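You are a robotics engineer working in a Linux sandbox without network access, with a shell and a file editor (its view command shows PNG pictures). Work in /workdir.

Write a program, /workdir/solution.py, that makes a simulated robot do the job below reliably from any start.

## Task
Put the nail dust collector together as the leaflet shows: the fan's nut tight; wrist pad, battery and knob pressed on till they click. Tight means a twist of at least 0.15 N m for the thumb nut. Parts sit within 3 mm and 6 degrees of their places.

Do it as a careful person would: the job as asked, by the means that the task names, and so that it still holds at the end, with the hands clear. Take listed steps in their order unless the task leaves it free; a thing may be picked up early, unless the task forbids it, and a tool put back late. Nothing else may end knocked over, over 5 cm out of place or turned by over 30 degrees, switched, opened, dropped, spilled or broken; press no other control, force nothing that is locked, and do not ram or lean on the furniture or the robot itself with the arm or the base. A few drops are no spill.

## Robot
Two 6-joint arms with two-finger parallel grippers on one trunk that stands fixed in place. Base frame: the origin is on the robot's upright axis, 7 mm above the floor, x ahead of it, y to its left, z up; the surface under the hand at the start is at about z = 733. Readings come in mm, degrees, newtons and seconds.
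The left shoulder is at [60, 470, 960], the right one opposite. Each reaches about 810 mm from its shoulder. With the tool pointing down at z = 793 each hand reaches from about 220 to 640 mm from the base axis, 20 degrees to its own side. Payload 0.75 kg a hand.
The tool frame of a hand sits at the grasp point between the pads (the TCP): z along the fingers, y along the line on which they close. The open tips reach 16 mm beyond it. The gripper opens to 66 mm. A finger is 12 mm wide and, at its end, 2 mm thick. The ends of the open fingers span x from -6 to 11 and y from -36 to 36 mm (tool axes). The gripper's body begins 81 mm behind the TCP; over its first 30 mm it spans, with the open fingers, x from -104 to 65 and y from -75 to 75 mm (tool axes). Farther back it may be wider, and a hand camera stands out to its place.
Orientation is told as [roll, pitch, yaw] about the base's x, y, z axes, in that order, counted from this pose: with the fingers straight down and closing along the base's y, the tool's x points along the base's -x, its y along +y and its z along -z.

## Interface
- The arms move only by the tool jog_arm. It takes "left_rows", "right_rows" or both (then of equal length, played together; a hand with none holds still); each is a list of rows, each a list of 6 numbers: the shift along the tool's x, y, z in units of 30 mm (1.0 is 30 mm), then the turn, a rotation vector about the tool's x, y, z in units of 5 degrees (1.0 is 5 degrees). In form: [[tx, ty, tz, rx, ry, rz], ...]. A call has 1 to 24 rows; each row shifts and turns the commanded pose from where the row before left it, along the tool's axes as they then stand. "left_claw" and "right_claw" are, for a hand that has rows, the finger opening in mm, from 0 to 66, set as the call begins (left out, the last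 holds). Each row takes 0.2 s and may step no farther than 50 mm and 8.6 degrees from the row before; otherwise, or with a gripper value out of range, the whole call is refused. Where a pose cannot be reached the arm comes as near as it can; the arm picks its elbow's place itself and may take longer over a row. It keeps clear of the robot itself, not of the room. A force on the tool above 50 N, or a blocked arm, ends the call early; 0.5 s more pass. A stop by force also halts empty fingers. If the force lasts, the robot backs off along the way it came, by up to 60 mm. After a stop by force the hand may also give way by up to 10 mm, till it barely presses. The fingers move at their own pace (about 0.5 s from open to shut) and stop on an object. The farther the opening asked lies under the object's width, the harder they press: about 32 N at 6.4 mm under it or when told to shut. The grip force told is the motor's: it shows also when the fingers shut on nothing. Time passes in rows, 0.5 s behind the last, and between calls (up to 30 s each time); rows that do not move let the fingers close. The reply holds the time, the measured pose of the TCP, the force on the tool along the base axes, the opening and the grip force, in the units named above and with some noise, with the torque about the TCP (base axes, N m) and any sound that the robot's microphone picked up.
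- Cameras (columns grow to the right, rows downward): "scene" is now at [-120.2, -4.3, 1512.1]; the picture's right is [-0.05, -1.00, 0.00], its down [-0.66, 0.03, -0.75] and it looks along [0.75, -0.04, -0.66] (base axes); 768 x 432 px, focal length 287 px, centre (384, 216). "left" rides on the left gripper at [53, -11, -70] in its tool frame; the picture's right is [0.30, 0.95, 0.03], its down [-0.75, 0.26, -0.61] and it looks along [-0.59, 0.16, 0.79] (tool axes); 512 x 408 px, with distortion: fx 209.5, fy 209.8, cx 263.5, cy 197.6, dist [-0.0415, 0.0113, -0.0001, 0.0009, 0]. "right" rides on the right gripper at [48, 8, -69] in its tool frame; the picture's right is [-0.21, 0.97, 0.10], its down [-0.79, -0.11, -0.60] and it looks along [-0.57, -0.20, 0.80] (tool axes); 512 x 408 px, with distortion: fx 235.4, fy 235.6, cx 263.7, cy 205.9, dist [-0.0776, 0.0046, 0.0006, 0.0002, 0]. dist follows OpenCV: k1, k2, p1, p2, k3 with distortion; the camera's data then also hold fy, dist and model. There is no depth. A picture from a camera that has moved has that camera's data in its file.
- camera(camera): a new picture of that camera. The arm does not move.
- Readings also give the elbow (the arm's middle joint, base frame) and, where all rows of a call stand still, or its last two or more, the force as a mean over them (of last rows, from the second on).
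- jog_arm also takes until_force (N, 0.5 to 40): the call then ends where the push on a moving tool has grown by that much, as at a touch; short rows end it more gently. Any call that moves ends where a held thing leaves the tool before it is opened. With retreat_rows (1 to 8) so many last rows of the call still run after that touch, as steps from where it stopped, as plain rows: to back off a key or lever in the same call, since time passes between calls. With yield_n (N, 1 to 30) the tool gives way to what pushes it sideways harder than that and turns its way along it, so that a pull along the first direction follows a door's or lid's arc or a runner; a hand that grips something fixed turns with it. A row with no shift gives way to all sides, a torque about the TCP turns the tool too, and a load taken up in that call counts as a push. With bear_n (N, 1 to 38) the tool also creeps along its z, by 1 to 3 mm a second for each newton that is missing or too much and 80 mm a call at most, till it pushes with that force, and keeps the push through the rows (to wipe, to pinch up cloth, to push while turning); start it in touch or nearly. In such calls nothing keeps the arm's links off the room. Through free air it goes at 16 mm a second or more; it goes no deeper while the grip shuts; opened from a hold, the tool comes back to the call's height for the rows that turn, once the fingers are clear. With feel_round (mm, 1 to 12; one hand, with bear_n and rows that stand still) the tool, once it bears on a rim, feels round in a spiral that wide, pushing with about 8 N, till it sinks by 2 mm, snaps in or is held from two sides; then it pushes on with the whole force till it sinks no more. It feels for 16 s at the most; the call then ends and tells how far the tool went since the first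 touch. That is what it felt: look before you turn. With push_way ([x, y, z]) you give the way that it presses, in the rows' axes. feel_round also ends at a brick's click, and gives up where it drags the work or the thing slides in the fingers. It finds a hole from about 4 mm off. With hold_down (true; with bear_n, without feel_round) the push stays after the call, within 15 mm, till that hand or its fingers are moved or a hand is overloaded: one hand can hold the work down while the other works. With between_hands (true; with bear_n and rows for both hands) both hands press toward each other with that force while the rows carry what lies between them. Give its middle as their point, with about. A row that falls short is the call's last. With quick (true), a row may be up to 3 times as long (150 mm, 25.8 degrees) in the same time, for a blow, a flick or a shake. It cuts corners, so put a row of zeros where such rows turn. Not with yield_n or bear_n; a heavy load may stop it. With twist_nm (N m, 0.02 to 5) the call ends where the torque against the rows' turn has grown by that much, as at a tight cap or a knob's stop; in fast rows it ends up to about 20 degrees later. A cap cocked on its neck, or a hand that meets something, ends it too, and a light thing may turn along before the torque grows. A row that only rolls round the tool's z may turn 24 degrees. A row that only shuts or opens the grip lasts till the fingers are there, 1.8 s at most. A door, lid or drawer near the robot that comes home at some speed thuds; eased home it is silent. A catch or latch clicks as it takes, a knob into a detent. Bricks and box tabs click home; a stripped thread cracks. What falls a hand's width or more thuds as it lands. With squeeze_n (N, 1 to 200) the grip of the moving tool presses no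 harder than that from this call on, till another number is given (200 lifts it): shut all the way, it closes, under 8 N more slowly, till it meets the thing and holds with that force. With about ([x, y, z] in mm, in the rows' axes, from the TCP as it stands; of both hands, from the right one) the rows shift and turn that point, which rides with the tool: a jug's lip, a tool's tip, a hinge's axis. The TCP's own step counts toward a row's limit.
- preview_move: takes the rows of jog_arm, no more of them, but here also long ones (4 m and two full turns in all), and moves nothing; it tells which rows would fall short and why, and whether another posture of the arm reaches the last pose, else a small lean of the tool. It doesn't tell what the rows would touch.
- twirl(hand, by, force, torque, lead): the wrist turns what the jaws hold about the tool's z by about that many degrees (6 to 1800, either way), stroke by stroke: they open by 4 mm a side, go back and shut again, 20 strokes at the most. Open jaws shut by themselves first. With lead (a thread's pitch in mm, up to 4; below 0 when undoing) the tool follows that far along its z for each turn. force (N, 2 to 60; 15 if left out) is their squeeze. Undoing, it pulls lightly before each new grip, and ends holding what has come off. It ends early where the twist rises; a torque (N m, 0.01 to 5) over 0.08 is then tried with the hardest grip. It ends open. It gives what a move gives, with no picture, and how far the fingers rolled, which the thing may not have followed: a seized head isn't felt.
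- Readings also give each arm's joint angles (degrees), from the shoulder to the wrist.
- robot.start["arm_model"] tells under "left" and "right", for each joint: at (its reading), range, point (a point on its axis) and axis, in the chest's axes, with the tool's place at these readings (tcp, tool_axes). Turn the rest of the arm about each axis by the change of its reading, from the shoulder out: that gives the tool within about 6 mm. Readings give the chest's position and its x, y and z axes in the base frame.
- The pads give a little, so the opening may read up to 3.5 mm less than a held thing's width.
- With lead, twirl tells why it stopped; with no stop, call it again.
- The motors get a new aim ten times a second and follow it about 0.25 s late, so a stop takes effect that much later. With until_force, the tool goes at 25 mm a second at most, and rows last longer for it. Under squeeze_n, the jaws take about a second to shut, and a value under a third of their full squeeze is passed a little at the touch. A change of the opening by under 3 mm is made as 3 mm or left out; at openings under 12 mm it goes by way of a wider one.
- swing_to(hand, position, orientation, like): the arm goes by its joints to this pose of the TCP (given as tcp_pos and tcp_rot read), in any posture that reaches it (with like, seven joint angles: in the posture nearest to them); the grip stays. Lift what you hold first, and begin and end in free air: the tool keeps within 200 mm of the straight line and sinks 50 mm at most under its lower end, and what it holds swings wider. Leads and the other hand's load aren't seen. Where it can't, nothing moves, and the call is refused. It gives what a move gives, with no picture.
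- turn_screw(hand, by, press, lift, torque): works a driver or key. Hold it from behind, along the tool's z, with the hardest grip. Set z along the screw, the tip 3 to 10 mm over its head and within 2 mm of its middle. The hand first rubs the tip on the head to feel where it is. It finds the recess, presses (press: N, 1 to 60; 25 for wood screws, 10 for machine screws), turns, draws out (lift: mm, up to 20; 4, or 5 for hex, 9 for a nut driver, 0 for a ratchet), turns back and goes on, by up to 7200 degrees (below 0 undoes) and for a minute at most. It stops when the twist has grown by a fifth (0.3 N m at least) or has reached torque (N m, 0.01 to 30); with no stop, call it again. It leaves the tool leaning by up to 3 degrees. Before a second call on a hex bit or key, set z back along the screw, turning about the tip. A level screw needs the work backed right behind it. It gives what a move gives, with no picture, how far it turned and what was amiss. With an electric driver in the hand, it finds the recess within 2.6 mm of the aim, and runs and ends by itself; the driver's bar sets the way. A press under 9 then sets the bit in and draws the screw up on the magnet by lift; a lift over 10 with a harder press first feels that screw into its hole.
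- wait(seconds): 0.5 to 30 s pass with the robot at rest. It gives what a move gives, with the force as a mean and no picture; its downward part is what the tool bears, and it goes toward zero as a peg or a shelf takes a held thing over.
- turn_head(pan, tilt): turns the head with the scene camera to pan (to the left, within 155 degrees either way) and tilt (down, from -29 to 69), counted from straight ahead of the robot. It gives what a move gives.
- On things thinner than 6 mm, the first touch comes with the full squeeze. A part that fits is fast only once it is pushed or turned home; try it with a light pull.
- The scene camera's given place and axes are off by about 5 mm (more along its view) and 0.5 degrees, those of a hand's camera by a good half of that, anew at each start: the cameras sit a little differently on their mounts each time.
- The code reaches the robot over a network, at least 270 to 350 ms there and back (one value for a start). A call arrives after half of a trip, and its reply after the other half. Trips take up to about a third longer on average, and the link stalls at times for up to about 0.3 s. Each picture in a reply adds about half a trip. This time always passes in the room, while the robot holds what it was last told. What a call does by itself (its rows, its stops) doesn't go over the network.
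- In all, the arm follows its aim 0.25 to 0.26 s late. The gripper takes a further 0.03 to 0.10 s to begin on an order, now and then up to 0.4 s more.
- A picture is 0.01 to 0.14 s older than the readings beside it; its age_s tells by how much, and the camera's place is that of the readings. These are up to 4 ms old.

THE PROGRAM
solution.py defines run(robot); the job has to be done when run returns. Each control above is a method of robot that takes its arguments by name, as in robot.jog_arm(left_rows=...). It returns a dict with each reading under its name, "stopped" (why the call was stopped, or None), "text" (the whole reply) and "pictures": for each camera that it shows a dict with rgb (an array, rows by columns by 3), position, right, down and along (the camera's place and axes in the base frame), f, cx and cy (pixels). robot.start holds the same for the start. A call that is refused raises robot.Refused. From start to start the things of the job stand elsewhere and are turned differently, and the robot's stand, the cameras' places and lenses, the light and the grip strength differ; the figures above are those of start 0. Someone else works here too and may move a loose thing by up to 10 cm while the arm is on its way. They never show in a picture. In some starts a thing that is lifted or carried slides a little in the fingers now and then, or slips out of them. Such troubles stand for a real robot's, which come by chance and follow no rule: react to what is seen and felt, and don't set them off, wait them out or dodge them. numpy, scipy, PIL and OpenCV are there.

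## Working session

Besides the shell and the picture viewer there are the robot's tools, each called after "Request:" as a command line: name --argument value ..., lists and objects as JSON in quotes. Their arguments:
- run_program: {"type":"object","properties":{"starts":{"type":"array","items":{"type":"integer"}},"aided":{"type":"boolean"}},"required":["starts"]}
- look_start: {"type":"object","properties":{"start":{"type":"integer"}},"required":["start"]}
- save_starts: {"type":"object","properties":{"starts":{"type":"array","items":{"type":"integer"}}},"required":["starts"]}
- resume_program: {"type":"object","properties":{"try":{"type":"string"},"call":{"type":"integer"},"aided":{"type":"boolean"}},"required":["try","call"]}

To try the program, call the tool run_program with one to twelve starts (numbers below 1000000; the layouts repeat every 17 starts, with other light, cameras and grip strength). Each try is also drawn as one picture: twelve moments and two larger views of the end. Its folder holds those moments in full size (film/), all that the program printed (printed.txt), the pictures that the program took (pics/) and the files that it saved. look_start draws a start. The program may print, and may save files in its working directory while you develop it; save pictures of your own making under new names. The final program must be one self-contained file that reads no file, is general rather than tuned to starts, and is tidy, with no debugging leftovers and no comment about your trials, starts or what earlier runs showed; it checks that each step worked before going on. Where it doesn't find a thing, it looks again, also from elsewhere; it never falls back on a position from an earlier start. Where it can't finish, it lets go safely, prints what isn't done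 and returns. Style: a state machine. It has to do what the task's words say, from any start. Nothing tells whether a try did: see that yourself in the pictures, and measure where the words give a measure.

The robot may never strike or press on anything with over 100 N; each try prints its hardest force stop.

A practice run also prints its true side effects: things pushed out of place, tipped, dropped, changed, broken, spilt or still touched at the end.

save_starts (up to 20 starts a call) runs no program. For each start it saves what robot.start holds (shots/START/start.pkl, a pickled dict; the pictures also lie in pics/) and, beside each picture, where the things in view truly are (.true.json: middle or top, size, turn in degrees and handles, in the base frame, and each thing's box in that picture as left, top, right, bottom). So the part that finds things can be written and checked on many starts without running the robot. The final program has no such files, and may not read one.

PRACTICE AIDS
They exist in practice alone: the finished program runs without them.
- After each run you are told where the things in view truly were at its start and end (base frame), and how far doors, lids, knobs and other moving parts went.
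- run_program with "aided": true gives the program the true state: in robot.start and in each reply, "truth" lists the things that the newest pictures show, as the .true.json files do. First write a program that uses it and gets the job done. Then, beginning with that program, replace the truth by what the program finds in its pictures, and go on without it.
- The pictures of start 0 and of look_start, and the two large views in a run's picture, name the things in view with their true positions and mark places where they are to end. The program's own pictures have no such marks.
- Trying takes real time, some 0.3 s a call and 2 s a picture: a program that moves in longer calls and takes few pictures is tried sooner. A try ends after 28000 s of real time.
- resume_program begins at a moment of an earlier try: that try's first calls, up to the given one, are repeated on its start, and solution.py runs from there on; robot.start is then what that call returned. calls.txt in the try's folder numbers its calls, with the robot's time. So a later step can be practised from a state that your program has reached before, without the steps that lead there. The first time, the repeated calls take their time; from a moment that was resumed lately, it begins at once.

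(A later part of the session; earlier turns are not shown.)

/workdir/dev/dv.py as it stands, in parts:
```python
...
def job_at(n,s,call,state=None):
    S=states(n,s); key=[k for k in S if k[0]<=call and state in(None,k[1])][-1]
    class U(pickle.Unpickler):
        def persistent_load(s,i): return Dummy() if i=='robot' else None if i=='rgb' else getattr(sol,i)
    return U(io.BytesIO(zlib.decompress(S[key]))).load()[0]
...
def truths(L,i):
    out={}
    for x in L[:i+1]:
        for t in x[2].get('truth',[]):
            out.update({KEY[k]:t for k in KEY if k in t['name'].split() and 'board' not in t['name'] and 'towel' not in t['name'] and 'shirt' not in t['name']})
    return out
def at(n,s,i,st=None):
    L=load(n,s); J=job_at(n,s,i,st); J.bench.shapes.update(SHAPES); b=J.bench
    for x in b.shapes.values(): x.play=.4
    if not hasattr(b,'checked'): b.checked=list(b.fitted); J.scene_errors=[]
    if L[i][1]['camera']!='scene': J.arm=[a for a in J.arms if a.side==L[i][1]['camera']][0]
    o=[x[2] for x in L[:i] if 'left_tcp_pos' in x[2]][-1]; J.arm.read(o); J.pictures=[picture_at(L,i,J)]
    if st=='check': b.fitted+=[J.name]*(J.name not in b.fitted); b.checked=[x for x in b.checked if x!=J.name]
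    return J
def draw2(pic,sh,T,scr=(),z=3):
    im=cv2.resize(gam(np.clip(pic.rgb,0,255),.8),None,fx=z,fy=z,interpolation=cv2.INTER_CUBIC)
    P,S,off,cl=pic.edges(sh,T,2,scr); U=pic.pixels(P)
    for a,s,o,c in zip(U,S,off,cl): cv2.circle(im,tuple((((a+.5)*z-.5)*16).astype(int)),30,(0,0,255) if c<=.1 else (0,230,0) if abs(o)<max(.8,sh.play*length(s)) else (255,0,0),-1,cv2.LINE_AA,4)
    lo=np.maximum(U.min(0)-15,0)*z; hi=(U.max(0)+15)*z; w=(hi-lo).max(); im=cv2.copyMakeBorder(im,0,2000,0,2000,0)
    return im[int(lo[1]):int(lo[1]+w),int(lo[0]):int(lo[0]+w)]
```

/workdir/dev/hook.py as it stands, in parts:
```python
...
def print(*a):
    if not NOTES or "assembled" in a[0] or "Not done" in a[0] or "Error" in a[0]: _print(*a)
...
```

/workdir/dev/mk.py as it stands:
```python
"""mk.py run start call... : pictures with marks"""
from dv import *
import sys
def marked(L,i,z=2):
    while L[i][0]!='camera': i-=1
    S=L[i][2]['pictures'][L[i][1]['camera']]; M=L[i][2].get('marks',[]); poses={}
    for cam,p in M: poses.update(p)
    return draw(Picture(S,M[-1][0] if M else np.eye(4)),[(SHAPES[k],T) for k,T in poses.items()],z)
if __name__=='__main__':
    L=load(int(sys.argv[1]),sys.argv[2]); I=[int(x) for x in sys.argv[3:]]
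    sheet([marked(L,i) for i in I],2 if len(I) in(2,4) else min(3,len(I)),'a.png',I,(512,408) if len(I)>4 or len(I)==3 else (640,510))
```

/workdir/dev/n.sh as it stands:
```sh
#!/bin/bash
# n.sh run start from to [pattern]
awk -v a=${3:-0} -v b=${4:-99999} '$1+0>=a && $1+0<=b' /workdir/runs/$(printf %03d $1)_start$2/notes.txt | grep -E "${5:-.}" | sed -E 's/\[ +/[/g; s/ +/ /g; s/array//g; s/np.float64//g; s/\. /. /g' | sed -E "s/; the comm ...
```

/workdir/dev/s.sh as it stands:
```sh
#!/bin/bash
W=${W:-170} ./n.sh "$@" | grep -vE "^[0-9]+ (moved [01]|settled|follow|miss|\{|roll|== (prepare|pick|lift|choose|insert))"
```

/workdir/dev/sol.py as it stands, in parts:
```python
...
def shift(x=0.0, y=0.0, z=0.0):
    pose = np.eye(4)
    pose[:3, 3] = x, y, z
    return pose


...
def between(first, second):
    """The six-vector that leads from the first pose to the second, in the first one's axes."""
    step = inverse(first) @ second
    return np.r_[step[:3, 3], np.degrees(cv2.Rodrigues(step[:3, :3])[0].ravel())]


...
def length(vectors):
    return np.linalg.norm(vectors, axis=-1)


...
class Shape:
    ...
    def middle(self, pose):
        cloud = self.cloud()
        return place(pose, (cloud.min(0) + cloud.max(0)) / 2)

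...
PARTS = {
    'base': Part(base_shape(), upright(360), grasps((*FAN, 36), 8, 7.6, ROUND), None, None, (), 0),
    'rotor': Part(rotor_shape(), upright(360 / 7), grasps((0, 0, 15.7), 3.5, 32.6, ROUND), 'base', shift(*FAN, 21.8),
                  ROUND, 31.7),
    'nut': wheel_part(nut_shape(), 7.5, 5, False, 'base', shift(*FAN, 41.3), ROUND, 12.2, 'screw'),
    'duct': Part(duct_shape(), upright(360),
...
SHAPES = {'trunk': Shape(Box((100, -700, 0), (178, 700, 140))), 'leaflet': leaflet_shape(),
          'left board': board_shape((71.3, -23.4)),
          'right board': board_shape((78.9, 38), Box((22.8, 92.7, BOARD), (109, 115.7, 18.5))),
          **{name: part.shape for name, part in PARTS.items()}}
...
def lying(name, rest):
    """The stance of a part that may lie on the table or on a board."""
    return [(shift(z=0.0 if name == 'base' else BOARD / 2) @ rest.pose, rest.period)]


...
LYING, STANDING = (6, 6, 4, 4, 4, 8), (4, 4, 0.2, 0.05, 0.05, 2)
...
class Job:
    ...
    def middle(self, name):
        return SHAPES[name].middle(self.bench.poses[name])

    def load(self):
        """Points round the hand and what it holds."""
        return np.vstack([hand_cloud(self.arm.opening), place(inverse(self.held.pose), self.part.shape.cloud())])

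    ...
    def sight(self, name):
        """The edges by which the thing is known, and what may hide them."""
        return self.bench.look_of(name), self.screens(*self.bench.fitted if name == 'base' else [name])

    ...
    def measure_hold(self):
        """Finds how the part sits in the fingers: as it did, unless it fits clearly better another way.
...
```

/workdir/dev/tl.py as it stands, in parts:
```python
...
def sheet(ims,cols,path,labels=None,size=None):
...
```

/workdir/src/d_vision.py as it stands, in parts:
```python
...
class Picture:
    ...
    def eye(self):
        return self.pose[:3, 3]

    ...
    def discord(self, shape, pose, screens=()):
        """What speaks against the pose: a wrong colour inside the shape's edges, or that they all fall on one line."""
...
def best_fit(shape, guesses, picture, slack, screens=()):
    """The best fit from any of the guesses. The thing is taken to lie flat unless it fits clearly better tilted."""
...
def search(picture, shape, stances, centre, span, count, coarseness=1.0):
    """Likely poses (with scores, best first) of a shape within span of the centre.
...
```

```bash
cd /workdir/dev; W=130 ./s.sh 44 117 225 260 | head -30; echo; W=130 ./s.sh 44 117 590 612;  W=130 ./s.sh 44 117 700 730
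```

```text
228 track duct 0.91 0.91 143 all 0.91 677 [0.1 -0.7 -0.2 -0.4 0 -0.2]
231 hold kept 0.96 0.96 112 [0.1 0.1 0.2 -0.1 -0.1 0 ] w 7.30
231 == carry duct left
231 == align duct left
233 view [48.9 -0.5 79.6] 0.18
234 hold kept 0.92 0.95 111 [-13.9 0 -3.1 0.1 -0.6 0 ] w 7.30
234 track base 0.86 0.86 110 all 0.86 110 [0.6 -0.9 0 0 0 0 ]
234 host base 0.86 110 [0 0 0 0 0 0.]
237 hold kept 0.96 0.96 111 [0 0 -0.2 0 0 0 ] w 7.30
237 track base 1.00 1.00 64 all 0.94 174 [-0.4 0.1 0 0 0 0.1]
237 host base 0.93 174 [0 0 0 0 0 0.]
243 leant [56 -66 0] [-2.1 1.4 5. -0.5 -0.4 -0.3] [-4.6 7.2 7.7]
244 entered [-1.5 2. 10.9 2.6 2.9 -0.1] [-0.7 0.4 0.6] (T([-37.2, -14.7, 67.6]), 1.0, 5)
245 sink [-2.5 2.4 11.8 0.7 1. -0.2] [-4.8 5.2 5.2] (T([-39.9, -13.6, 69.7]), 1.0, 2)
246 hold kept 0.99 0.99 111 [-0.3 0.1 1.2 -0.2 -0.1 0 ] w 7.30
246 sunk [-2.8 2.6 13.3 0.8 1.2 -0.2] (T([-39.9, -13.6, 69.7]), 1.0, 2)
246 SETBACK it does not go in
246 == recover duct left
251 == carry duct left
251 == align duct left
253 view [99.2 -2.7 44.3] 35.08
254 hold kept 0.93 0.93 111 [0 -0.2 -1. 0.1 0 0 ] w 7.30
254 track base 0.90 0.89 145 all 0.90 145 [-0.1 0.8 0.1 0 0 -0.1]
254 host base 0.90 145 [0 0 0 0 0 0.]
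257 hold kept 0.96 0.96 111 [0.1 0 -0.2 0.1 -0.1 0 ] w 7.30
257 track base 1.00 1.00 63 all 0.91 208 [-0.2 0 0.1 0 0 -0.1]
257 host base 0.92 208 [0 0 0.1 0 0 0 ]

594 == carry pad right
594 == align pad right
596 view [-121.8 -119.6 51.7] 0.26
597 hold kept 0.88 0.88 44 [0.1 0 0 0 0 0 ] w 25.10
597 track base 0.69 0.89 203 all 0.89 202 [-7.6 1.5 -0.1 0 0 -0.8]
597 host duct 0.74 140 [0.1 0 0 0 0 0.1]
600 hold kept 0.85 0.85 44 [0.3 0.1 -0.2 0 0 0 ] w 25.10
600 track base 0.46 0.46 74 all 0.76 276 [-0.4 0 0 0 0 -0.1]
600 recognise base 0.52 111 415 [357.8 -69.1 0.7 0 0 -113.4] moved 26.98 False
600 SETBACK the collector is not where it was
600 == recover pad right
605 == carry pad right
605 == align pad right
607 view [-101.1 2.1 53. ] 0.36
608 hold kept 0.75 0.75 43 [-0.3 -0.1 0.1 0 0 0.1] w 25.10
608 track base 0.75 0.76 175 all 0.76 175 [-0.5 0 -0.1 0 0 -0.2]
608 host duct 0.68 96 [0.2 0.1 0 0 0 0.4]
611 hold kept 0.87 0.87 44 [0.3 0 -0.1 0 0 0 ] w 25.10
611 track base 0.49 0.49 74 all 0.70 250 [-0.4 -0.4 0 0 0 -0.5]
611 recognise base 0.44 228 421 [329.7 -82.1 -3.1 0 0 -24. ] moved 40.36 False
611 SETBACK the collector is not where it was
611 == recover pad right
701 track pad 0.91 0.91 58 all 0.83 182 [0 0.2 0.2 0 0.2 0.2]
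704 hold kept 0.98 0.98 44 [0.2 0 -0.2 0 0 0.1] w 25.10
704 == carry pad right
704 == align pad right
705 view [-119.4 -119.9 85.3] 0.24
706 hold kept 0.95 0.95 44 [0.1 0 0.1 0 0 -0.1] w 25.10
706 track base 0.86 0.86 232 all 0.86 232 [-0.2 0.1 -0.1 0 0 -0.4]
706 host duct 0.77 194 [0 0.2 0 0 0 0.3]
709 hold kept 0.85 0.85 44 [0.2 0 -0.2 0 0 0.1] w 25.10
709 track base 0.47 0.47 75 all 0.73 305 [0 0 0 0 0 -0.1]
709 recognise base 0.59 73 414 [347.4 -46.3 0.4 0 0 157.4] moved 1.60 False
709 SETBACK the collector is not where it was
709 == recover pad right
713 == carry pad right
713 == align pad right
714 view [-120 -120.2 49.3] 0.25
715 hold kept 0.77 0.77 44 [-0.2 -0.1 0.3 0 0 0 ] w 25.10
715 track base 0.83 0.83 217 all 0.83 217 [-0.3 -0.1 -0.1 0 0 -0.3]
715 host duct 0.71 173 [0.1 0.2 0 0 0 0.2]
718 hold kept 0.85 0.85 44 [0.2 0.1 -0.3 0 0 0 ] w 25.10
718 track base 0.47 0.47 74 all 0.68 289 [0 0.2 0.1 0 0 0 ]
718 recognise base 0.52 110 415 [357.6 -69. 1. 0 0 -113.6] moved 26.21 False
718 SETBACK the collector is not where it was
718 == recover pad right
722 == carry pad right
722 == align pad right
723 view [-119.9 -118.1 150.6] 0.20
724 hold kept 0.85 0.85 44 [-0.2 0 0.1 0 0 -0.1] w 25.10
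724 track base 0.78 0.78 217 all 0.75 217 [-0.3 -0.5 -0.1 0 0 -0.3]
724 host duct 0.81 169 [0.4 0.2 0 0 0 0.4]
727 hold kept 0.85 0.85 44 [0.2 0 -0.2 0 0 0.1] w 25.10
727 track base 0.47 0.47 73 all 0.65 289 [-0.1 0.3 0.1 0 0 0.1]
727 recognise base 0.52 110 415 [357.7 -68.9 0.8 0 0 -113.5] moved 26.22 False
727 SETBACK the collector is not where it was
727 == recover pad right
```

```bash
cd /workdir/dev; cat > q3.py <<'E'
from dv import *
ims=[]
for i in (600,709):
    J=at(44,117,i,'insert'); sh,scr=J.sight('base'); pic=J.pictures[0]; sol.note=sol.keep=lambda *a:None; J.measure_hold()
    ims.append(draw2(pic,sh,J.bench.poses['base'],scr))
sheet(ims,2,'a.png',[600,709],(640,640))
E
python q3.py
```

```text
(no output)
```

View /workdir/pics/a.png

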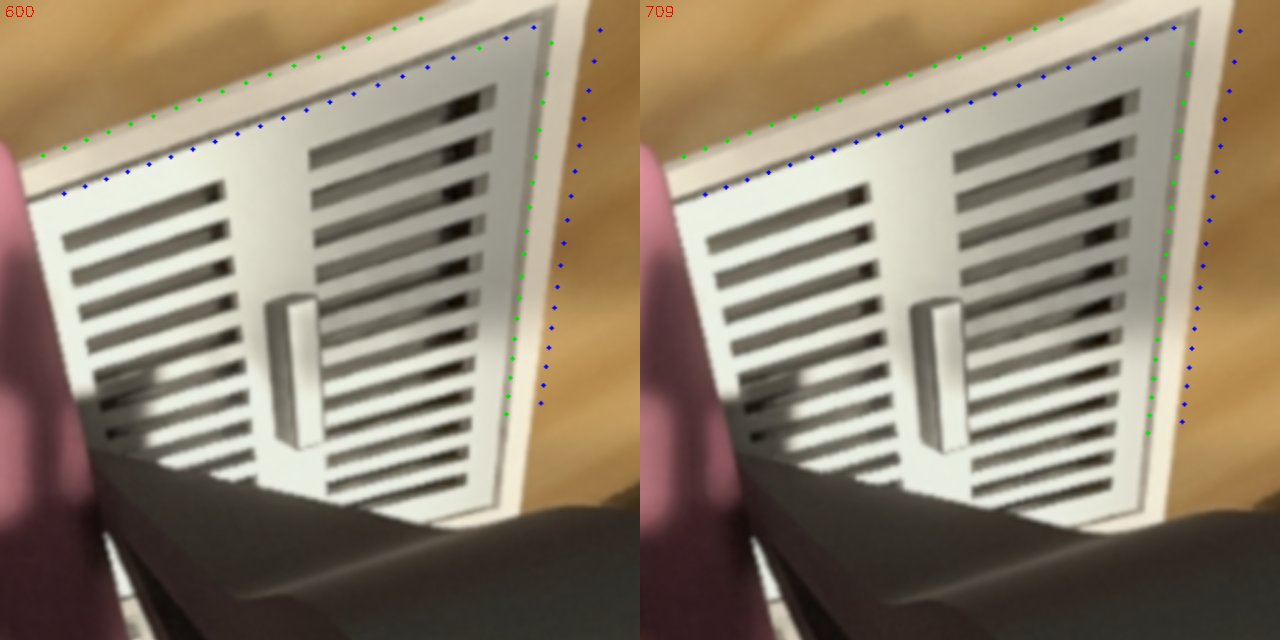

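```bash
cd /workdir/dev; W=140 ./s.sh 44 112 495 520; echo; W=140 ./s.sh 44 112 560 585; echo; W=140 ./s.sh 44 111 405 428
```

```text
495 track battery 0.81 0.79 124 all 0.40 372 [0.8 -1.8 -0.4 -1. 0.6 3.4]
498 hold (0, 0) 0.33 0.85 91 [4.3 -0.2 -2.4 0.5 -2. 4.8] w 37.80
498 == carry battery left
498 == align battery left
500 view [-33.8 32.9 63. ] 0.33
501 hold (0, 0) 0.50 0.78 91 [1.3 0.3 -0.4 0.2 -0.2 -3.2] w 37.10
501 track base 0.69 0.71 275 all 0.75 275 [1.1 1.4 0.3 0 0 -0.3]
501 host base 0.53 72 [0 -1. 0 0 0 -0.2]
504 hold kept 0.81 0.81 91 [0 0 0 0 0 -0.1] w 37.10
504 track base 0.78 0.79 242 all 0.72 517 [0 -0.8 0 0 0 0.3]
504 host base 0.65 176 [-0.1 -0.2 0 0 0 0.1]
507 leant [19. -11.4 0 ] [0.2 0.2 2. -0.8 0.3 0.2] [-3.4 4.3 3.8]
508 entered [-2. 1.9 24.8 8.3 8.4 0.6] [0.2 3.6 8.9] (T([63.8, 37.5, 74.1]), 1.0, 16)
509 sink [3.1 3.2 24.1 0.7 -0.4 0.1] [-0.6 0.9 -1.7] (T([63.8, 32.1, 73.1]), 0.0, 5)
510 hold (0, 0) 0.28 0.79 95 [4. -0.2 -0.8 -0.6 -3. -1.1] w 37.00
510 sunk [1.9 4.6 21. 3.7 0.8 -0.2] (T([63.8, 32.1, 73.1]), 0.0, 4)
510 SETBACK it does not go in
510 == recover battery left
515 == carry battery left
515 == align battery left
517 view [0 -0.4 62.1] 0.43
518 hold (0, 0) 0.44 0.76 98 [1.4 1.1 -1.1 0.9 -3.2 0.8] w 37.00
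518 track base 0.80 0.79 244 all 0.80 244 [0.6 0.5 -0.1 0 0 -0.2]
518 host base 0.70 109 [-0.4 -0.3 0 0 0 0.3]
518 SETBACK it cannot be seated as it is held
518 == recover battery left

560 hold kept 0.94 0.94 80 [-0.3 0.1 0 -0.1 0 0.1] w 37.10
560 == carry battery left
560 == align battery left
561 view [-121. 118.1 100.7] 0.40
562 hold kept 0.80 0.80 80 [0 0 -0.1 0 0 0.1] w 37.10
562 track base 0.76 0.77 241 all 0.75 240 [-0.4 0.2 0.2 0 0 0.2]
562 host base 0.75 68 [0.2 -0.3 0 0 0 0 ]
565 hold kept 0.77 0.77 82 [-0.2 -0.1 -1.2 0 0 -0.1] w 37.00
565 track base 0.70 0.72 80 all 0.74 318 [0 -0.2 0 0 0 -0.4]
565 host base 0.85 92 [-0.1 -0.3 0.1 0 0 0.1]
570 leant [19. -11.4 0 ] [1.3 1.1 3.1 -0.7 0.3 0 ] [-2.5 5.2 4.7]
571 entered [-0.4 0.7 23.1 7.8 7.2 0.8] [-1.1 4. 9. ] (T([62.5, 38.1, 74.1]), 1.0, 11)
572 sink [1.5 0.1 19.9 0.2 -0.3 -0.2] [-2.5 1.8 -2. ] (T([65.3, 33.8, 71. ]), 0.0, 2)
573 sink [3.1 4.4 22.8 1. -0.5 -0.5] [-3.1 2.7 6.8] (T([63.2, 30.8, 74.1]), 0.0, 2)
574 hold kept 0.87 0.87 81 [0.4 0 -0.2 0 0 0 ] w 37.00
574 sunk [3.1 4.8 23. 1. -0.5 -0.5] (T([63.2, 30.8, 74.1]), 0.0, 2)
574 SETBACK it does not go in
574 == recover battery left
579 == carry battery left
579 == align battery left
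580 view [-34.3 34. 64. ] 0.17
581 hold (0, 0) 0.66 0.84 91 [-4.3 -0.1 0.7 -0.9 8. -0.6] w 37.00
581 track base 0.84 0.85 159 all 0.85 159 [0.8 1.2 0.2 0 0 -0.9]
581 host base 0.66 40 [0.3 0 0 0 0 0 ]
581 SETBACK it cannot be seated as it is held
581 == recover battery left
585 == carry battery left
585 == set_down battery left
585 set down [315. 150 0 0 0 140.]
585 path 15 15 35 -9.37

405 scene 0.79 [-4.1 6.7] 1.06
406 == find battery right
408 recognise battery 0.63 124 124 [283.2 406.8 1.3 1.4 -1.6 59. ] moved 14.79 False
410 track battery 0.22 0.39 124 all 0.38 248 [0 -2.8 -1.5 -6.8 0.1 0.5]
412 recognise battery 0.72 124 124 [297.4 420.1 14.9 64.2 -69.1 26.4] moved 33.85 True
414 track battery 0.53 0.59 124 all 0.58 124 [6.7 5.3 -5. 0.2 -0.6 -7.3]
414 near knob 0.73 44 [2.6 -1.9 2.7 0 0 0 ]
414 near left board 0.97 82 [1.7 5.4 -0.1 0 0 -0.6]
414 relay inf Counter({'table': 726, 'air': 88, 'seat': 2})
414 plan 16.66 left tilt 33.14 skew (0, 0) at [11.2 0 15. ]
417 track battery 0.09 0.67 117 all 0.65 117 [-3.1 -9.8 3.9 -1.3 3.5 32.9]
421 SETBACK stopped in row 6 (left hand): the force on the tool passed its limit at 55 N (the readings are from after the stop)
421 == recover battery left
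426 == find battery left
428 recognise battery 0.76 124 124 [300.6 417.7 16.8 -32.9 -108. 108. ] moved 29.60 True
```

```bash
cd /workdir/dev; W=160 ./n.sh 44 111 414 450 | head -40; python mk.py 44 111 408 410 412 414 417 428; python - <<'E'
from dv import *
L=load(44,111)
for i in (408,410,412,417,428): 
    t=truths(L,i)['battery']; print(i,{k:t[k] for k in t if k not in('box','name')})
E
```

```text
414 track battery 0.53 0.59 124 all 0.58 124 [6.7 5.3 -5. 0.2 -0.6 -7.3]
414 near knob 0.73 44 [2.6 -1.9 2.7 0 0 0 ]
414 near left board 0.97 82 [1.7 5.4 -0.1 0 0 -0.6]
414 == prepare battery left
414 relay inf Counter({'table': 726, 'air': 88, 'seat': 2})
414 plan 16.66 left tilt 33.14 skew (0, 0) at [11.2 0 15. ]
414 == pick battery left
417 track battery 0.09 0.67 117 all 0.65 117 [-3.1 -9.8 3.9 -1.3 3.5 32.9]
417 miss [-3.2 -10 -29.6 -32.5 -3.8 -1.4]
419 moved 111111 [11.5 -2.7 11.7 -0.5 -2.5 0.1]
420 moved 111111 [10.6 -2.5 11.6 -0.6 -2.5 0 ]
421 SETBACK stopped in row 6 (left hand): the force on the tool passed its limit at 55 N (the readings are from after the stop)
421 == recover battery left
424 == choose battery left
426 follow [0.77, 0.77, 0.33, 0.35] [-0.3 -1. 0 0 0 1. ]
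426 == find battery left
428 recognise battery 0.76 124 124 [300.6 417.7 16.8 -32.9 -108. 108. ] moved 29.60 True
430 track battery 0.95 0.93 124 all 0.78 248 [0.2 -0.8 -0.1 0 -0.4 0 ]
430 near knob 0.85 95 [2.7 -2.1 1.5 0 0 0 ]
430 near left board 0.99 170 [1.8 5.5 -0.4 0 0 -0.6]
430 == prepare battery left
430 relay inf Counter({'table': 728, 'air': 88, 'seat': 2})
430 plan 17.22 left tilt 19.98 skew (0, 0) at [0 -7.6 12. ]
430 == pick battery left
433 track battery 0.95 0.87 124 all 0.70 372 [0.2 -0.4 0.4 0 -0.1 0 ]
433 miss [3.1 -0.9 -25.7 0.2 -0.4 0.3]
435 moved 111111 [-1.6 0.4 -0.7 0.3 -0.2 0 ]
436 moved 100101 [0.6 0.3 -0.6 -0.8 -0.7 0.6]
436 settled 2 [0.6 0.3 -0.6 -0.8 -0.7 0.6]
437 track battery 0.88 0.87 100 all 0.72 348 [0.1 0 0.1 0 -0.1 0 ]
437 miss [-0.9 -0.2 0.3 1.1 0.3 -0.1]
438 == lift battery left
440 hold kept 0.96 0.96 78 [0 0 0 0 0 -0.3] w 38.20
440 {'name': 'blue battery pack', 'centre': [279.0, 397.0, 808.0], 'size': [39.0, 23.0, 68.0], 'yaw': -33.0, 'tilt': 91, 'foot_top_z': [796.0, 821.0]}
440 == carry battery left
440 == hand_over battery left
444 hold kept 0.88 0.88 78 [0 0.1 0 0 0 -0.1] w 38.20
444 meeting [360 -30 180 43.7 75.6 -94.1] [0.9 -0.4 -0.3] [0.9 -0.1 -0.4 -0.1 0.9 -0.4]
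444 == pick battery right
448 track battery 0.84 0.83 108 all 0.82 108 [2.2 -0.2 -2.8 -0.4 2. -1.5]
408 {'centre': [275.0, 398.0, 759.0], 'size': [39.0, 23.0, 68.0], 'yaw': -30.0, 'tilt': 91, 'foot_top_z': [746.0, 771.0]}
410 {'centre': [275.0, 398.0, 759.0], 'size': [39.0, 23.0, 68.0], 'yaw': -30.0, 'tilt': 91, 'foot_top_z': [746.0, 771.0]}
412 {'centre': [275.0, 398.0, 759.0], 'size': [39.0, 23.0, 68.0], 'yaw': -30.0, 'tilt': 91, 'foot_top_z': [746.0, 771.0]}
417 {'centre': [275.0, 398.0, 759.0], 'size': [39.0, 23.0, 68.0], 'yaw': -30.0, 'tilt': 91, 'foot_top_z': [746.0, 771.0]}
428 {'centre': [277.0, 397.0, 759.0], 'size': [39.0, 23.0, 68.0], 'yaw': -33.0, 'tilt': 91, 'foot_top_z': [746.0, 771.0]}
```

View /workdir/pics/a.png

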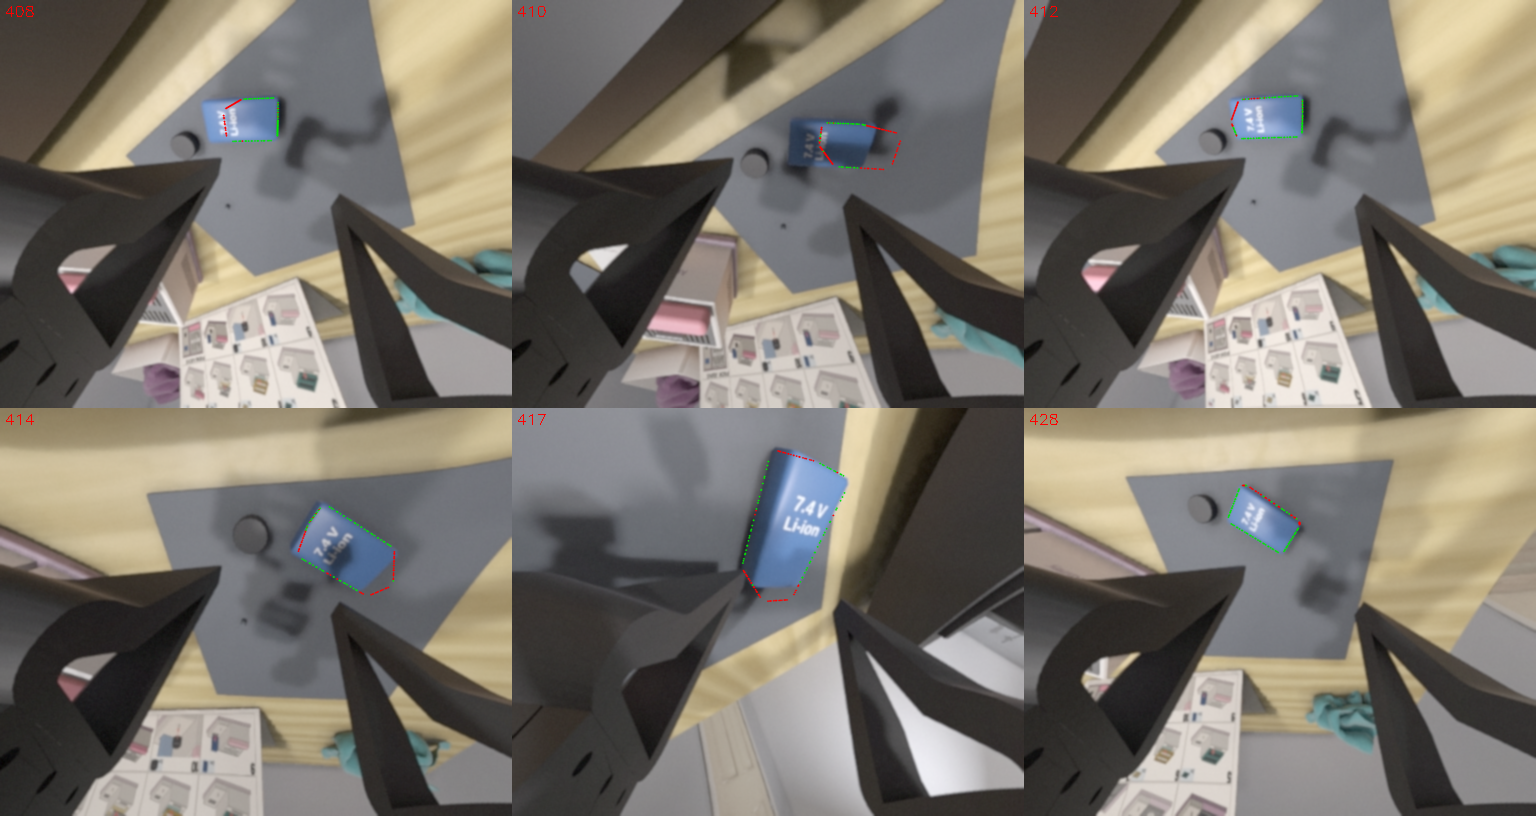

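```bash
cd /workdir; cat src/f_arm.py
```

```text
# ---------------------------------------------------------------- moving an arm

class Setback(Exception):
    """A step that did not work out, and from which the job can go on another way."""


class Arm:
    """Drives one arm by its joints.

    The joints stick and rest off their aim. Coming in along the same short run-up makes that offset (lag)
    repeat, so that it can be measured and aimed off; and a joint that is left alone stays where it is."""
    RUN_UP = np.array([0.8, -4.2, -1.5, -1.3, 1.3, 1.3])
    SCATTER = np.array([0.1, 0.15, 0.2, 0.1, 0.13, 0.13])  # by how much a joint misses after its run-up
    SLIP = np.array([-0.06, 0.17, 0.12, 0, 0, 0])  # how far a joint gives when it is first shaken by the others
    SINKING = np.array([0.0, 0.25, 0.55, 0.1, -0.25, -0.1])  # where the joints rest from their aim after a small move down
    STIFFNESS = np.array([4.5, 4.5, 5.0, 2.0, 2.0, 2.0])  # N m per degree

    def __init__(self, robot, side, calibration):
        self.robot, self.side, self.calibration = robot, side, calibration
        self.home = backward(side, shift(300, 450 * np.sign(SHOULDERS[side][1]), 1050) @ turn(y=180))
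        self.lags = np.array([self.trail(self.home, -self.RUN_UP)] * 2)
        self.clicked, self.other = False, None
        self.first_shot = robot.start['pictures'][side]
        self.read(robot.start)
        self.lose_aim()

    def read(self, reply):
        self.joints = backward(self.side, read_pose(reply[self.side + '_tcp_pos'], reply[self.side + '_tcp_rot']))
        self.opening = max(0.0, reply[self.side + '_grip_width'])
        self.force = np.array(reply[self.side + '_wrist_force'])
        self.clicked |= any(sound in reply['text'].partition('heard')[2] for sound in ('click', 'snap'))

    def lose_aim(self):
        """After a move that ended by itself, the pose that the motors aim at is only roughly known."""
        self.aim, self.aim_known = self.joints, False

    @property
    def tool(self):
        return self.calibration.tool(self.side, self.joints)

    def solve(self, tools):
        return self.calibration.joints(self.side, tools)

    def shot(self):
        return self.robot.camera(camera=self.side)['pictures'][self.side]

    def look(self):
        return self.calibration.picture(self.side, self.joints, self.shot(), self.opening)

    def edges_in_view(self, joints, opening, shape, pose, screens):
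        """How many edge points of the shape the hand camera would see."""
        picture = self.calibration.picture(self.side, joints, self.first_shot, opening)
        return picture.shows(picture.pixels(shape.seen_from(pose, picture.eye, screens)[0])).sum()

    def swing(self, joints):
        pose, sign = forward(self.side, joints), -np.sign(SHOULDERS[self.side][1])
        self.read(self.robot.swing_to(hand=self.side, position=pose[:3, 3].tolist(), orientation=np.array(pose_angles(pose)).tolist(),
                                      like=np.insert(joints * (sign, 1, 1, sign, 1, sign), 2, 0).tolist()))
        self.aim, self.aim_known = joints, True
        if np.abs(self.joints - joints).max() > 6:
            self.lose_aim()
            raise Setback('the arm did not get there')

    def jog(self, rows, **options):
        reply = self.robot.jog_arm(**{self.side + '_rows': rows}, **options)
        self.read(reply)
        if reply['stopped']:
            self.other.lose_aim()  # a stop resets the aims of both arms
        return reply

    def follow(self, waypoints, pace=30.0, opening=None, pause=1):
        """Moves the aim through these joint angles by at most `pace` mm a row."""
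        poses = [forward(self.side, self.aim)]
        for start, end in zip([self.aim] + waypoints, waypoints):
            for count in itertools.count(1):
                leg = [forward(self.side, joints) for joints in np.linspace(start, end, count + 1)]
                steps = np.array([between(*pair) for pair in zip(leg, leg[1:])])
                if length(steps[:, :3]).max() <= pace and length(steps[:, 3:]).max() <= 8.4:
                    break
            poses += leg[1:]
        rows = [(between(*pair) / (30, 30, 30, 5, 5, 5)).tolist() for pair in zip(poses, poses[1:])] + [[0.0] * 6] * pause
        claw = {} if opening is None else {self.side + '_claw': float(np.clip(opening, 0, 66))}
        for first in range(0, len(rows), 24):
            reply = self.jog(rows[first:first + 24], **claw)
            if reply['stopped'] or 'out of reach' in reply['text']:
                self.lose_aim()
                raise Setback(reply['stopped'] or 'out of reach')
        self.aim = ([self.aim] + waypoints)[-1]

    def grip(self, opening):
        self.follow([], opening=opening, pause=5)

    def slide(self, vector, pace=8.0):
        """Moves the tool along a straight line."""
        shares = np.linspace(0, 1, math.ceil(length(vector) / 20) + 1)[1:]
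        self.glide([self.solve(shift(*np.multiply(vector, share)) @ self.tool) for share in shares], pace)

    def trail(self, joints, heading):
        """About how far the joints rest from their aim after a move in these directions."""
        reach = length((forward(self.side, joints)[:3, 3] - SHOULDERS[self.side])[:2])
        return np.where(np.less(heading, 0), (0.15, reach / 205, 1.0, 0.15, 0.3, 0.15), (-0.15, 0.3, -0.1, -0.25, -0.25, -0.15))

    def glide(self, waypoints, pace=8.0, opening=None):
        """Takes the joints themselves through the waypoints, with the aim running ahead of them."""
        aims, at = [], self.joints
        offset = np.clip(at - self.aim, self.trail(at, 1), self.trail(at, -1))
        for goal in np.clip(waypoints, JOINT_RANGE[0] - 2, JOINT_RANGE[1] + 2):
            before, offset = offset, np.where(np.abs(goal - at) > 0.15, self.trail(goal, goal - at), offset)
            aims += [at - offset] * int(np.abs(offset - before).max() > 0.35) + [goal - offset]
            at = goal
        self.follow(aims, pace, opening)

    def motion(self, point):
        """For each joint, how a degree of it shifts a point that rides with the tool, and turns the tool."""
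        local = inverse(self.tool) @ shift(*point)
        return np.array([between(shift(*point), self.calibration.tool(self.side, self.joints + step) @ local)
                         for step in np.eye(6) * 0.1]) * 10

    def settle(self, goal, point, tolerance):
        """Corrects the joints that promise most, again and again, till the tool is at the goal.

        tolerance: how far the point may be off sideways and in height, and the tool in tilt and in yaw."""
        scale, local = np.array(tolerance)[[0, 0, 1, 2, 2, 3]], inverse(goal) @ shift(*point)
        sets = np.array([(1,) * 6, *list(itertools.product((0, 1), (0,), *[(0, 1)] * 4))[1:]])
        last, all_moved = np.inf, True
        for attempt in range(12):
            miss = between(shift(*point), self.tool @ local) / scale
            if length(miss) < 1 + attempt / 7:
                break
            if attempt > 5 and all_moved and length(miss[:3] * scale[:3]) > 7:
                raise Setback('something is in the way')
            slopes, options = (self.motion((self.tool @ local)[:3, 3]) / scale).T, []
            for moved in sets if all_moved or length(miss) < max(3, 0.6 * last) else sets[:1]:
                slip = self.SLIP * (1 - moved) * (1 if all_moved else 0.3)
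                change = -np.linalg.pinv(slopes * moved) @ (miss + slopes @ slip)
                scatter = np.square(slopes * (moved * self.SCATTER + slip)).sum() / 2
                options.append((length(miss + slopes @ (change + slip)) ** 2 + scatter, moved, change))
            _, moved, change = min(options, key=lambda option: option[0])
            lag, last, all_moved = self.lags[moved[1]], length(miss), moved.all()
            aim = np.where(moved, self.joints + change - lag, self.aim)
            self.follow([aim + self.RUN_UP * moved * share for share in ((1, 1, 0.6, 0.25, 0) if all_moved else (1, 1, -0.15, 0))])
            lag[:] = np.clip(lag + np.clip(self.joints - aim - lag, -0.5, 0.5) * moved * 0.4, -1.4, 1.4)
            note('  moved', ''.join(map(str, moved)), between(shift(*point), self.tool @ local))  #DEV
        note('settled', attempt, miss * scale)  #DEV

    def creep(self, vector, point):
        """Shifts a point that rides with the tool a little way down or aside, by the shoulder and the wrist alone."""
        change = np.linalg.pinv(self.motion(point)[:, [0, 1, 2, 5]].T * (0, 1, 0, 1, 1, 1)) @ (*vector, 0)
        self.follow([self.joints + change + np.clip(change, -0.2, 0.2) * (0, 0, 0, 1, 1, 1) - self.SINKING], 5)

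    def descend(self, goal, point, tolerance, height, overshoot):
        """Settles that high over the goal, on the arc along which the shoulder then takes the point there."""
        local = place(inverse(goal), point)
        self.glide([self.solve(shift(z=height + 14) @ goal)], 5)
        way = self.motion(place(self.tool, local))[1, :3]
        way /= way[2]
        self.settle(shift(*way * height) @ goal, point + way * height, tolerance)
        self.creep(way * (point[2] - overshoot - place(self.tool, local)[2]), place(self.tool, local))

    def feel_round(self):
        reply = self.jog([[0.0] * 6] * 4, bear_n=5, feel_round=4, push_way=(-self.tool[2, :3]).tolist())
        note('feel', self.force, reply['text'].split('head pan')[1][20:].replace('\n', ' | ')[:150])  #DEV
        self.relax()

    def relax(self):
        self.swing(self.joints - (self.trail(self.joints, 1) + self.trail(self.joints, -1)) / 2)

    def roll(self, angle, step=24.0, **options):
        """Turns the last joint alone to that angle; tells whether it got there without a stop."""
        count = math.ceil(abs(angle - self.aim[5]) / step + 0.01)
        reply = self.jog([[0.0] * 5 + [float(angle - self.aim[5]) / count / 5]] * count, **options)
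        note('roll', angle, options, self.joints[5], np.array(reply[self.side + '_moment']) * 100, self.opening, reply['text'].split('head pan')[1][20:].replace('\n', ' | ')[:150]) if options else None  #DEV
        self.aim = np.r_[self.aim[:5], angle]
        if reply['stopped']:
            self.relax()
        return not reply['stopped']

    def strain(self, force, point, aside=(0, 0)):
        """Aims so that the tool, moved aside from where it is, pushes straight down with that force at a point in its own frame."""
        motion = self.motion(place(self.tool, point))[:, 2]
        slack = self.trail(self.joints, -motion) * (np.abs(motion) > 0.7)
        self.follow([self.solve(shift(*aside) @ self.tool) - slack - np.degrees(motion * force) / 1000 / self.STIFFNESS], 3)

    def push(self, point, most, depth=np.inf):
        """Pushes down ever harder and against any drift, till there is a click or the point has sunk that deep or slides off."""
        first, tip = self.tool, (0, 0, TIP)
        for force in [*range(6, most + 1, 5)] + [most] * 2 * (most > 0):
            sunk, drift = (place(first, point) - place(self.tool, point))[2], (place(self.tool, tip) - place(first, tip))[:2]
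            if self.clicked or sunk > depth or length(drift) > 6:
                break
            self.strain(force, point, -2 * drift)
            note('  push', force, self.force, place(self.tool, tip) - place(first, tip), self.clicked)  #DEV
        self.relax()
```

```bash
cd /workdir/dev; cat > q3.py <<'E'
from dv import *
sol.note=sol.keep=lambda *a:None
L=load(44,111)
for i in range(417,423): print(i,L[i][0],L[i][2].get('left_wrist_force'))
T=job_at(44,111,437,'pick').bench.poses['battery']; print(between(np.eye(4),T)); sh=SHAPES['battery']
ims=[]
for i in (408,410,412,414):
    J=at(44,111,i,'find'); pic=J.pictures[0]
    m=best_fit(sh,[T,shift(-2,1)@T],pic,LYING); print(i,m.share,m.count,pic.discord(sh,m.pose),between(T,m.pose),J.calibration.scale)
    for rest in PARTS['battery'].rests:
        f=search(pic,sh,lying('battery',rest),sh.middle(T),130,3)
        print('   ',[(round(s,2),np.round(sh.middle(p)-sh.middle(T)).tolist(),round(best_fit(sh,[p],pic,LYING).share,2)) for s,p in f])
    ims.append(draw2(pic,sh,m.pose,z=6))
sheet(ims,4,'a.png',[408,410,412,414],(400,400))
E
python q3.py
```

```text
417 camera None
418 jog_arm [3.0, -0.7, -2.3]
419 jog_arm [-0.7, 1.8, 32.6]
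420 jog_arm [-0.2, 0.9, 42.8]
421 jog_arm [-2.8, 0.4, 10.2]
422 swing_to [-2.0, -0.1, 4.7]
[ 300.51  417.85   17.6   -32.51 -108.29  108.25]
408 0.6273159571720042 124 0.0 [ 4.17  1.06  0.71  1.08 -2.16  0.09] 1.0087840067344154
    [(0.81, [-2.0, -0.0, -3.0], 0.61), (0.48, [5.0, 11.0, -3.0], 0.59), (0.42, [18.0, 7.0, -3.0], 0.39)]
    [(0.58, [0.0, 17.0, 19.0], 0.63), (0.39, [-7.0, 4.0, 19.0], 0.56), (0.38, [6.0, 27.0, 19.0], 0.46)]
    [(0.57, [-5.0, 9.0, 4.0], 0.46), (0.43, [2.0, 0.0, 4.0], 0.59), (0.41, [-33.0, 14.0, 4.0], 0.37)]
410 0.8463808013312778 124 0.0 [ 4.42  0.31 -0.41  0.02 -2.97  0.  ] 1.0087840067344154
    [(0.76, [-0.0, 2.0, -3.0], 0.84), (0.36, [-11.0, 11.0, -3.0], 0.13), (0.35, [-9.0, -11.0, -3.0], 0.59)]
    [(0.48, [-17.0, -6.0, 19.0], 0.62), (0.37, [-4.0, 16.0, 19.0], 0.39), (0.37, [-10.0, 6.0, 19.0], 0.43)]
    [(0.56, [-7.0, 5.0, 4.0], 0.45), (0.43, [-3.0, -26.0, 4.0], 0.38), (0.36, [-19.0, 9.0, 4.0], 0.15)]
412 0.5787356703279296 124 0.0 [ 2.58 -0.38 -0.02  0.02 -2.71  0.01] 1.0087840067344154
    [(0.81, [-2.0, -0.0, -3.0], 0.58), (0.51, [5.0, 11.0, -3.0], 0.56), (0.4, [18.0, 7.0, -3.0], 0.43)]
    [(0.54, [0.0, 17.0, 19.0], 0.57), (0.37, [-7.0, 3.0, 19.0], 0.59), (0.37, [6.0, 27.0, 19.0], 0.48)]
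    [(0.56, [-5.0, 9.0, 4.0], 0.49), (0.41, [-33.0, 16.0, 4.0], 0.37), (0.4, [2.0, 0.0, 4.0], 0.58)]
414 0.888306217199281 124 0.0 [ 4.65 -0.48 -0.    0.01 -2.95  0.  ] 1.0087840067344154
    [(0.77, [-0.0, 4.0, -3.0], 0.88), (0.46, [-28.0, -110.0, -3.0], 0.53), (0.44, [-14.0, -125.0, -3.0], 0.67)]
    [(0.47, [-13.0, -19.0, 19.0], 0.52), (0.47, [-6.0, -6.0, 19.0], 0.49), (0.43, [-36.0, 9.0, 19.0], 0.5)]
    [(0.41, [-38.0, -110.0, 4.0], 0.35), (0.41, [-14.0, 15.0, 4.0], 0.27), (0.4, [-0.0, -22.0, 4.0], 0.37)]
```

View /workdir/pics/a.png

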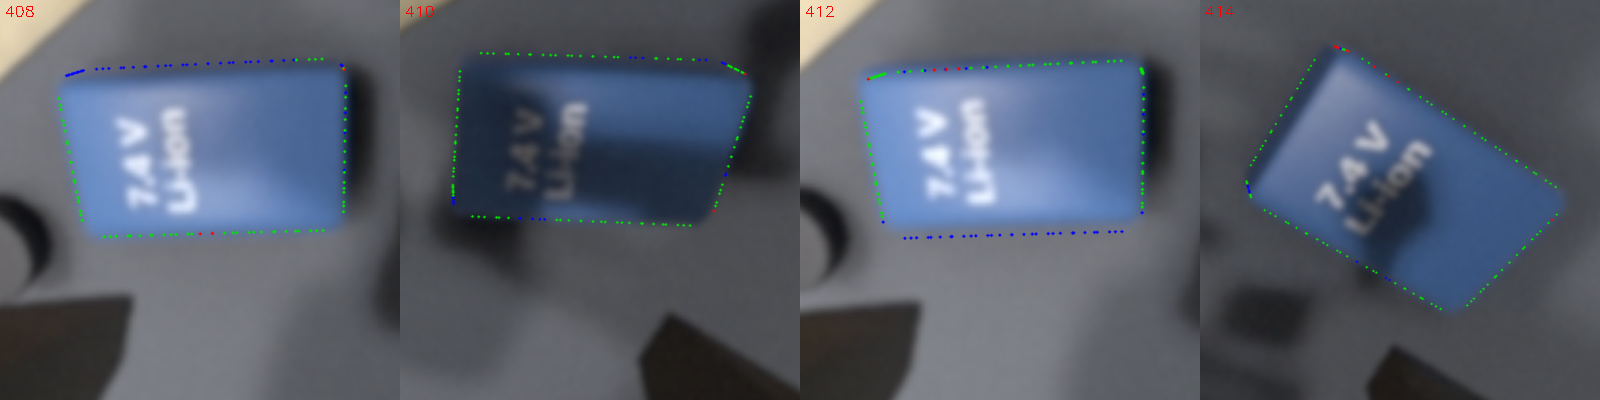

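```bash
cd /workdir/dev; cat > q4.py <<'E'
from dv import *
import glob,re
F=[]
for d in sorted(glob.glob('/workdir/runs/04[134]_start*')):
    n,s=re.search(r'(\d+)_start(\d+)',d).groups()
    try: L=load(int(n),s)
    except Exception as e: continue
    for l in open(d+'/notes.txt'):
        w=l.split()
        if len(w)>2 and w[1]=='==': st=w[2]; nm=w[3]; side=w[-1]
        if len(w)>2 and w[1]=='moved':
            i=int(w[0]); 
            if i>=len(L): continue
            r=L[i][2]; f=max(length(r[x+'_wrist_force']) for x in('left','right')); F.append(f)
            if f>17: print(n,s,nm,st,round(f),l.strip())
print(len(F),np.percentile(F,[50,90,99,99.9]))
E
python q4.py | tail -30
```

```text
041 99 nut pick 19 108   moved 111111 [ 4.9 -6.6 13.3 -1.4 -0.9  0.1]
044 107 duct set_down 19 225   moved 111111 [ 3.4 -2.3 16.8 -1.2 -0.9  0.2]
044 107 duct set_down 20 233   moved 111111 [ 2.8 -1.6 16.5 -0.9 -0.8  0. ]
044 107 duct set_down 21 234   moved 111111 [ 3.  -2.7 16.2 -1.2 -1.1 -0.1]
044 107 duct set_down 21 235   moved 111111 [ 3.5 -2.6 15.9 -1.2 -1.   0.2]
044 107 duct set_down 18 236   moved 111111 [ 2.9 -3.3 15.4 -0.9 -1.1  0.1]
044 107 duct set_down 24 237   moved 111111 [ 3.1 -2.3 15.2 -1.1 -1.  -0. ]
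044 107 duct set_down 19 238   moved 111111 [ 2.8 -2.6 14.8 -0.9 -1.1  0. ]
044 107 duct set_down 20 246   moved 111111 [ 1.7 -1.  13.8 -0.6 -0.8  0.1]
044 107 duct set_down 18 247   moved 111111 [ 2.7 -0.4 13.2 -0.9 -0.6  0.2]
044 107 duct set_down 18 248   moved 111111 [ 1.8 -0.7 12.4 -0.5 -0.6 -0.2]
044 107 duct set_down 18 249   moved 111111 [ 2.1 -1.8 12.  -0.7 -0.7  0.1]
044 107 duct set_down 17 250   moved 111111 [ 1.8 -2.  11.3 -0.7 -0.6  0.1]
044 107 duct set_down 23 251   moved 111111 [ 1.7 -1.7 10.9 -0.6 -0.8 -0. ]
044 107 battery pick 18 502   moved 111111 [-2.4  3.7 -1.9  1.   0.3 -0.2]
044 107 battery pick 22 504   moved 111111 [-0.1  1.7 -2.1  0.6  0.1 -0.2]
044 111 battery pick 33 419   moved 111111 [11.5 -2.7 11.7 -0.5 -2.5  0.1]
044 111 battery pick 43 420   moved 111111 [10.6 -2.5 11.6 -0.6 -2.5  0. ]
044 112 nut pick 22 143   moved 000111 [-1.4 -1.6 -0.6  0.2  0.3 -0.4]
044 112 nut pick 22 144   moved 000111 [-0.8 -2.1 -0.8  0.2  0.2 -0.6]
044 112 nut pick 26 145   moved 000111 [-0.8 -1.9 -0.7  0.3  0.2 -0.3]
044 112 nut pick 20 146   moved 000111 [-0.8 -1.9 -0.7  0.3  0.2 -0.5]
1996 [ 3.68  4.69 17.53 25.82]
```

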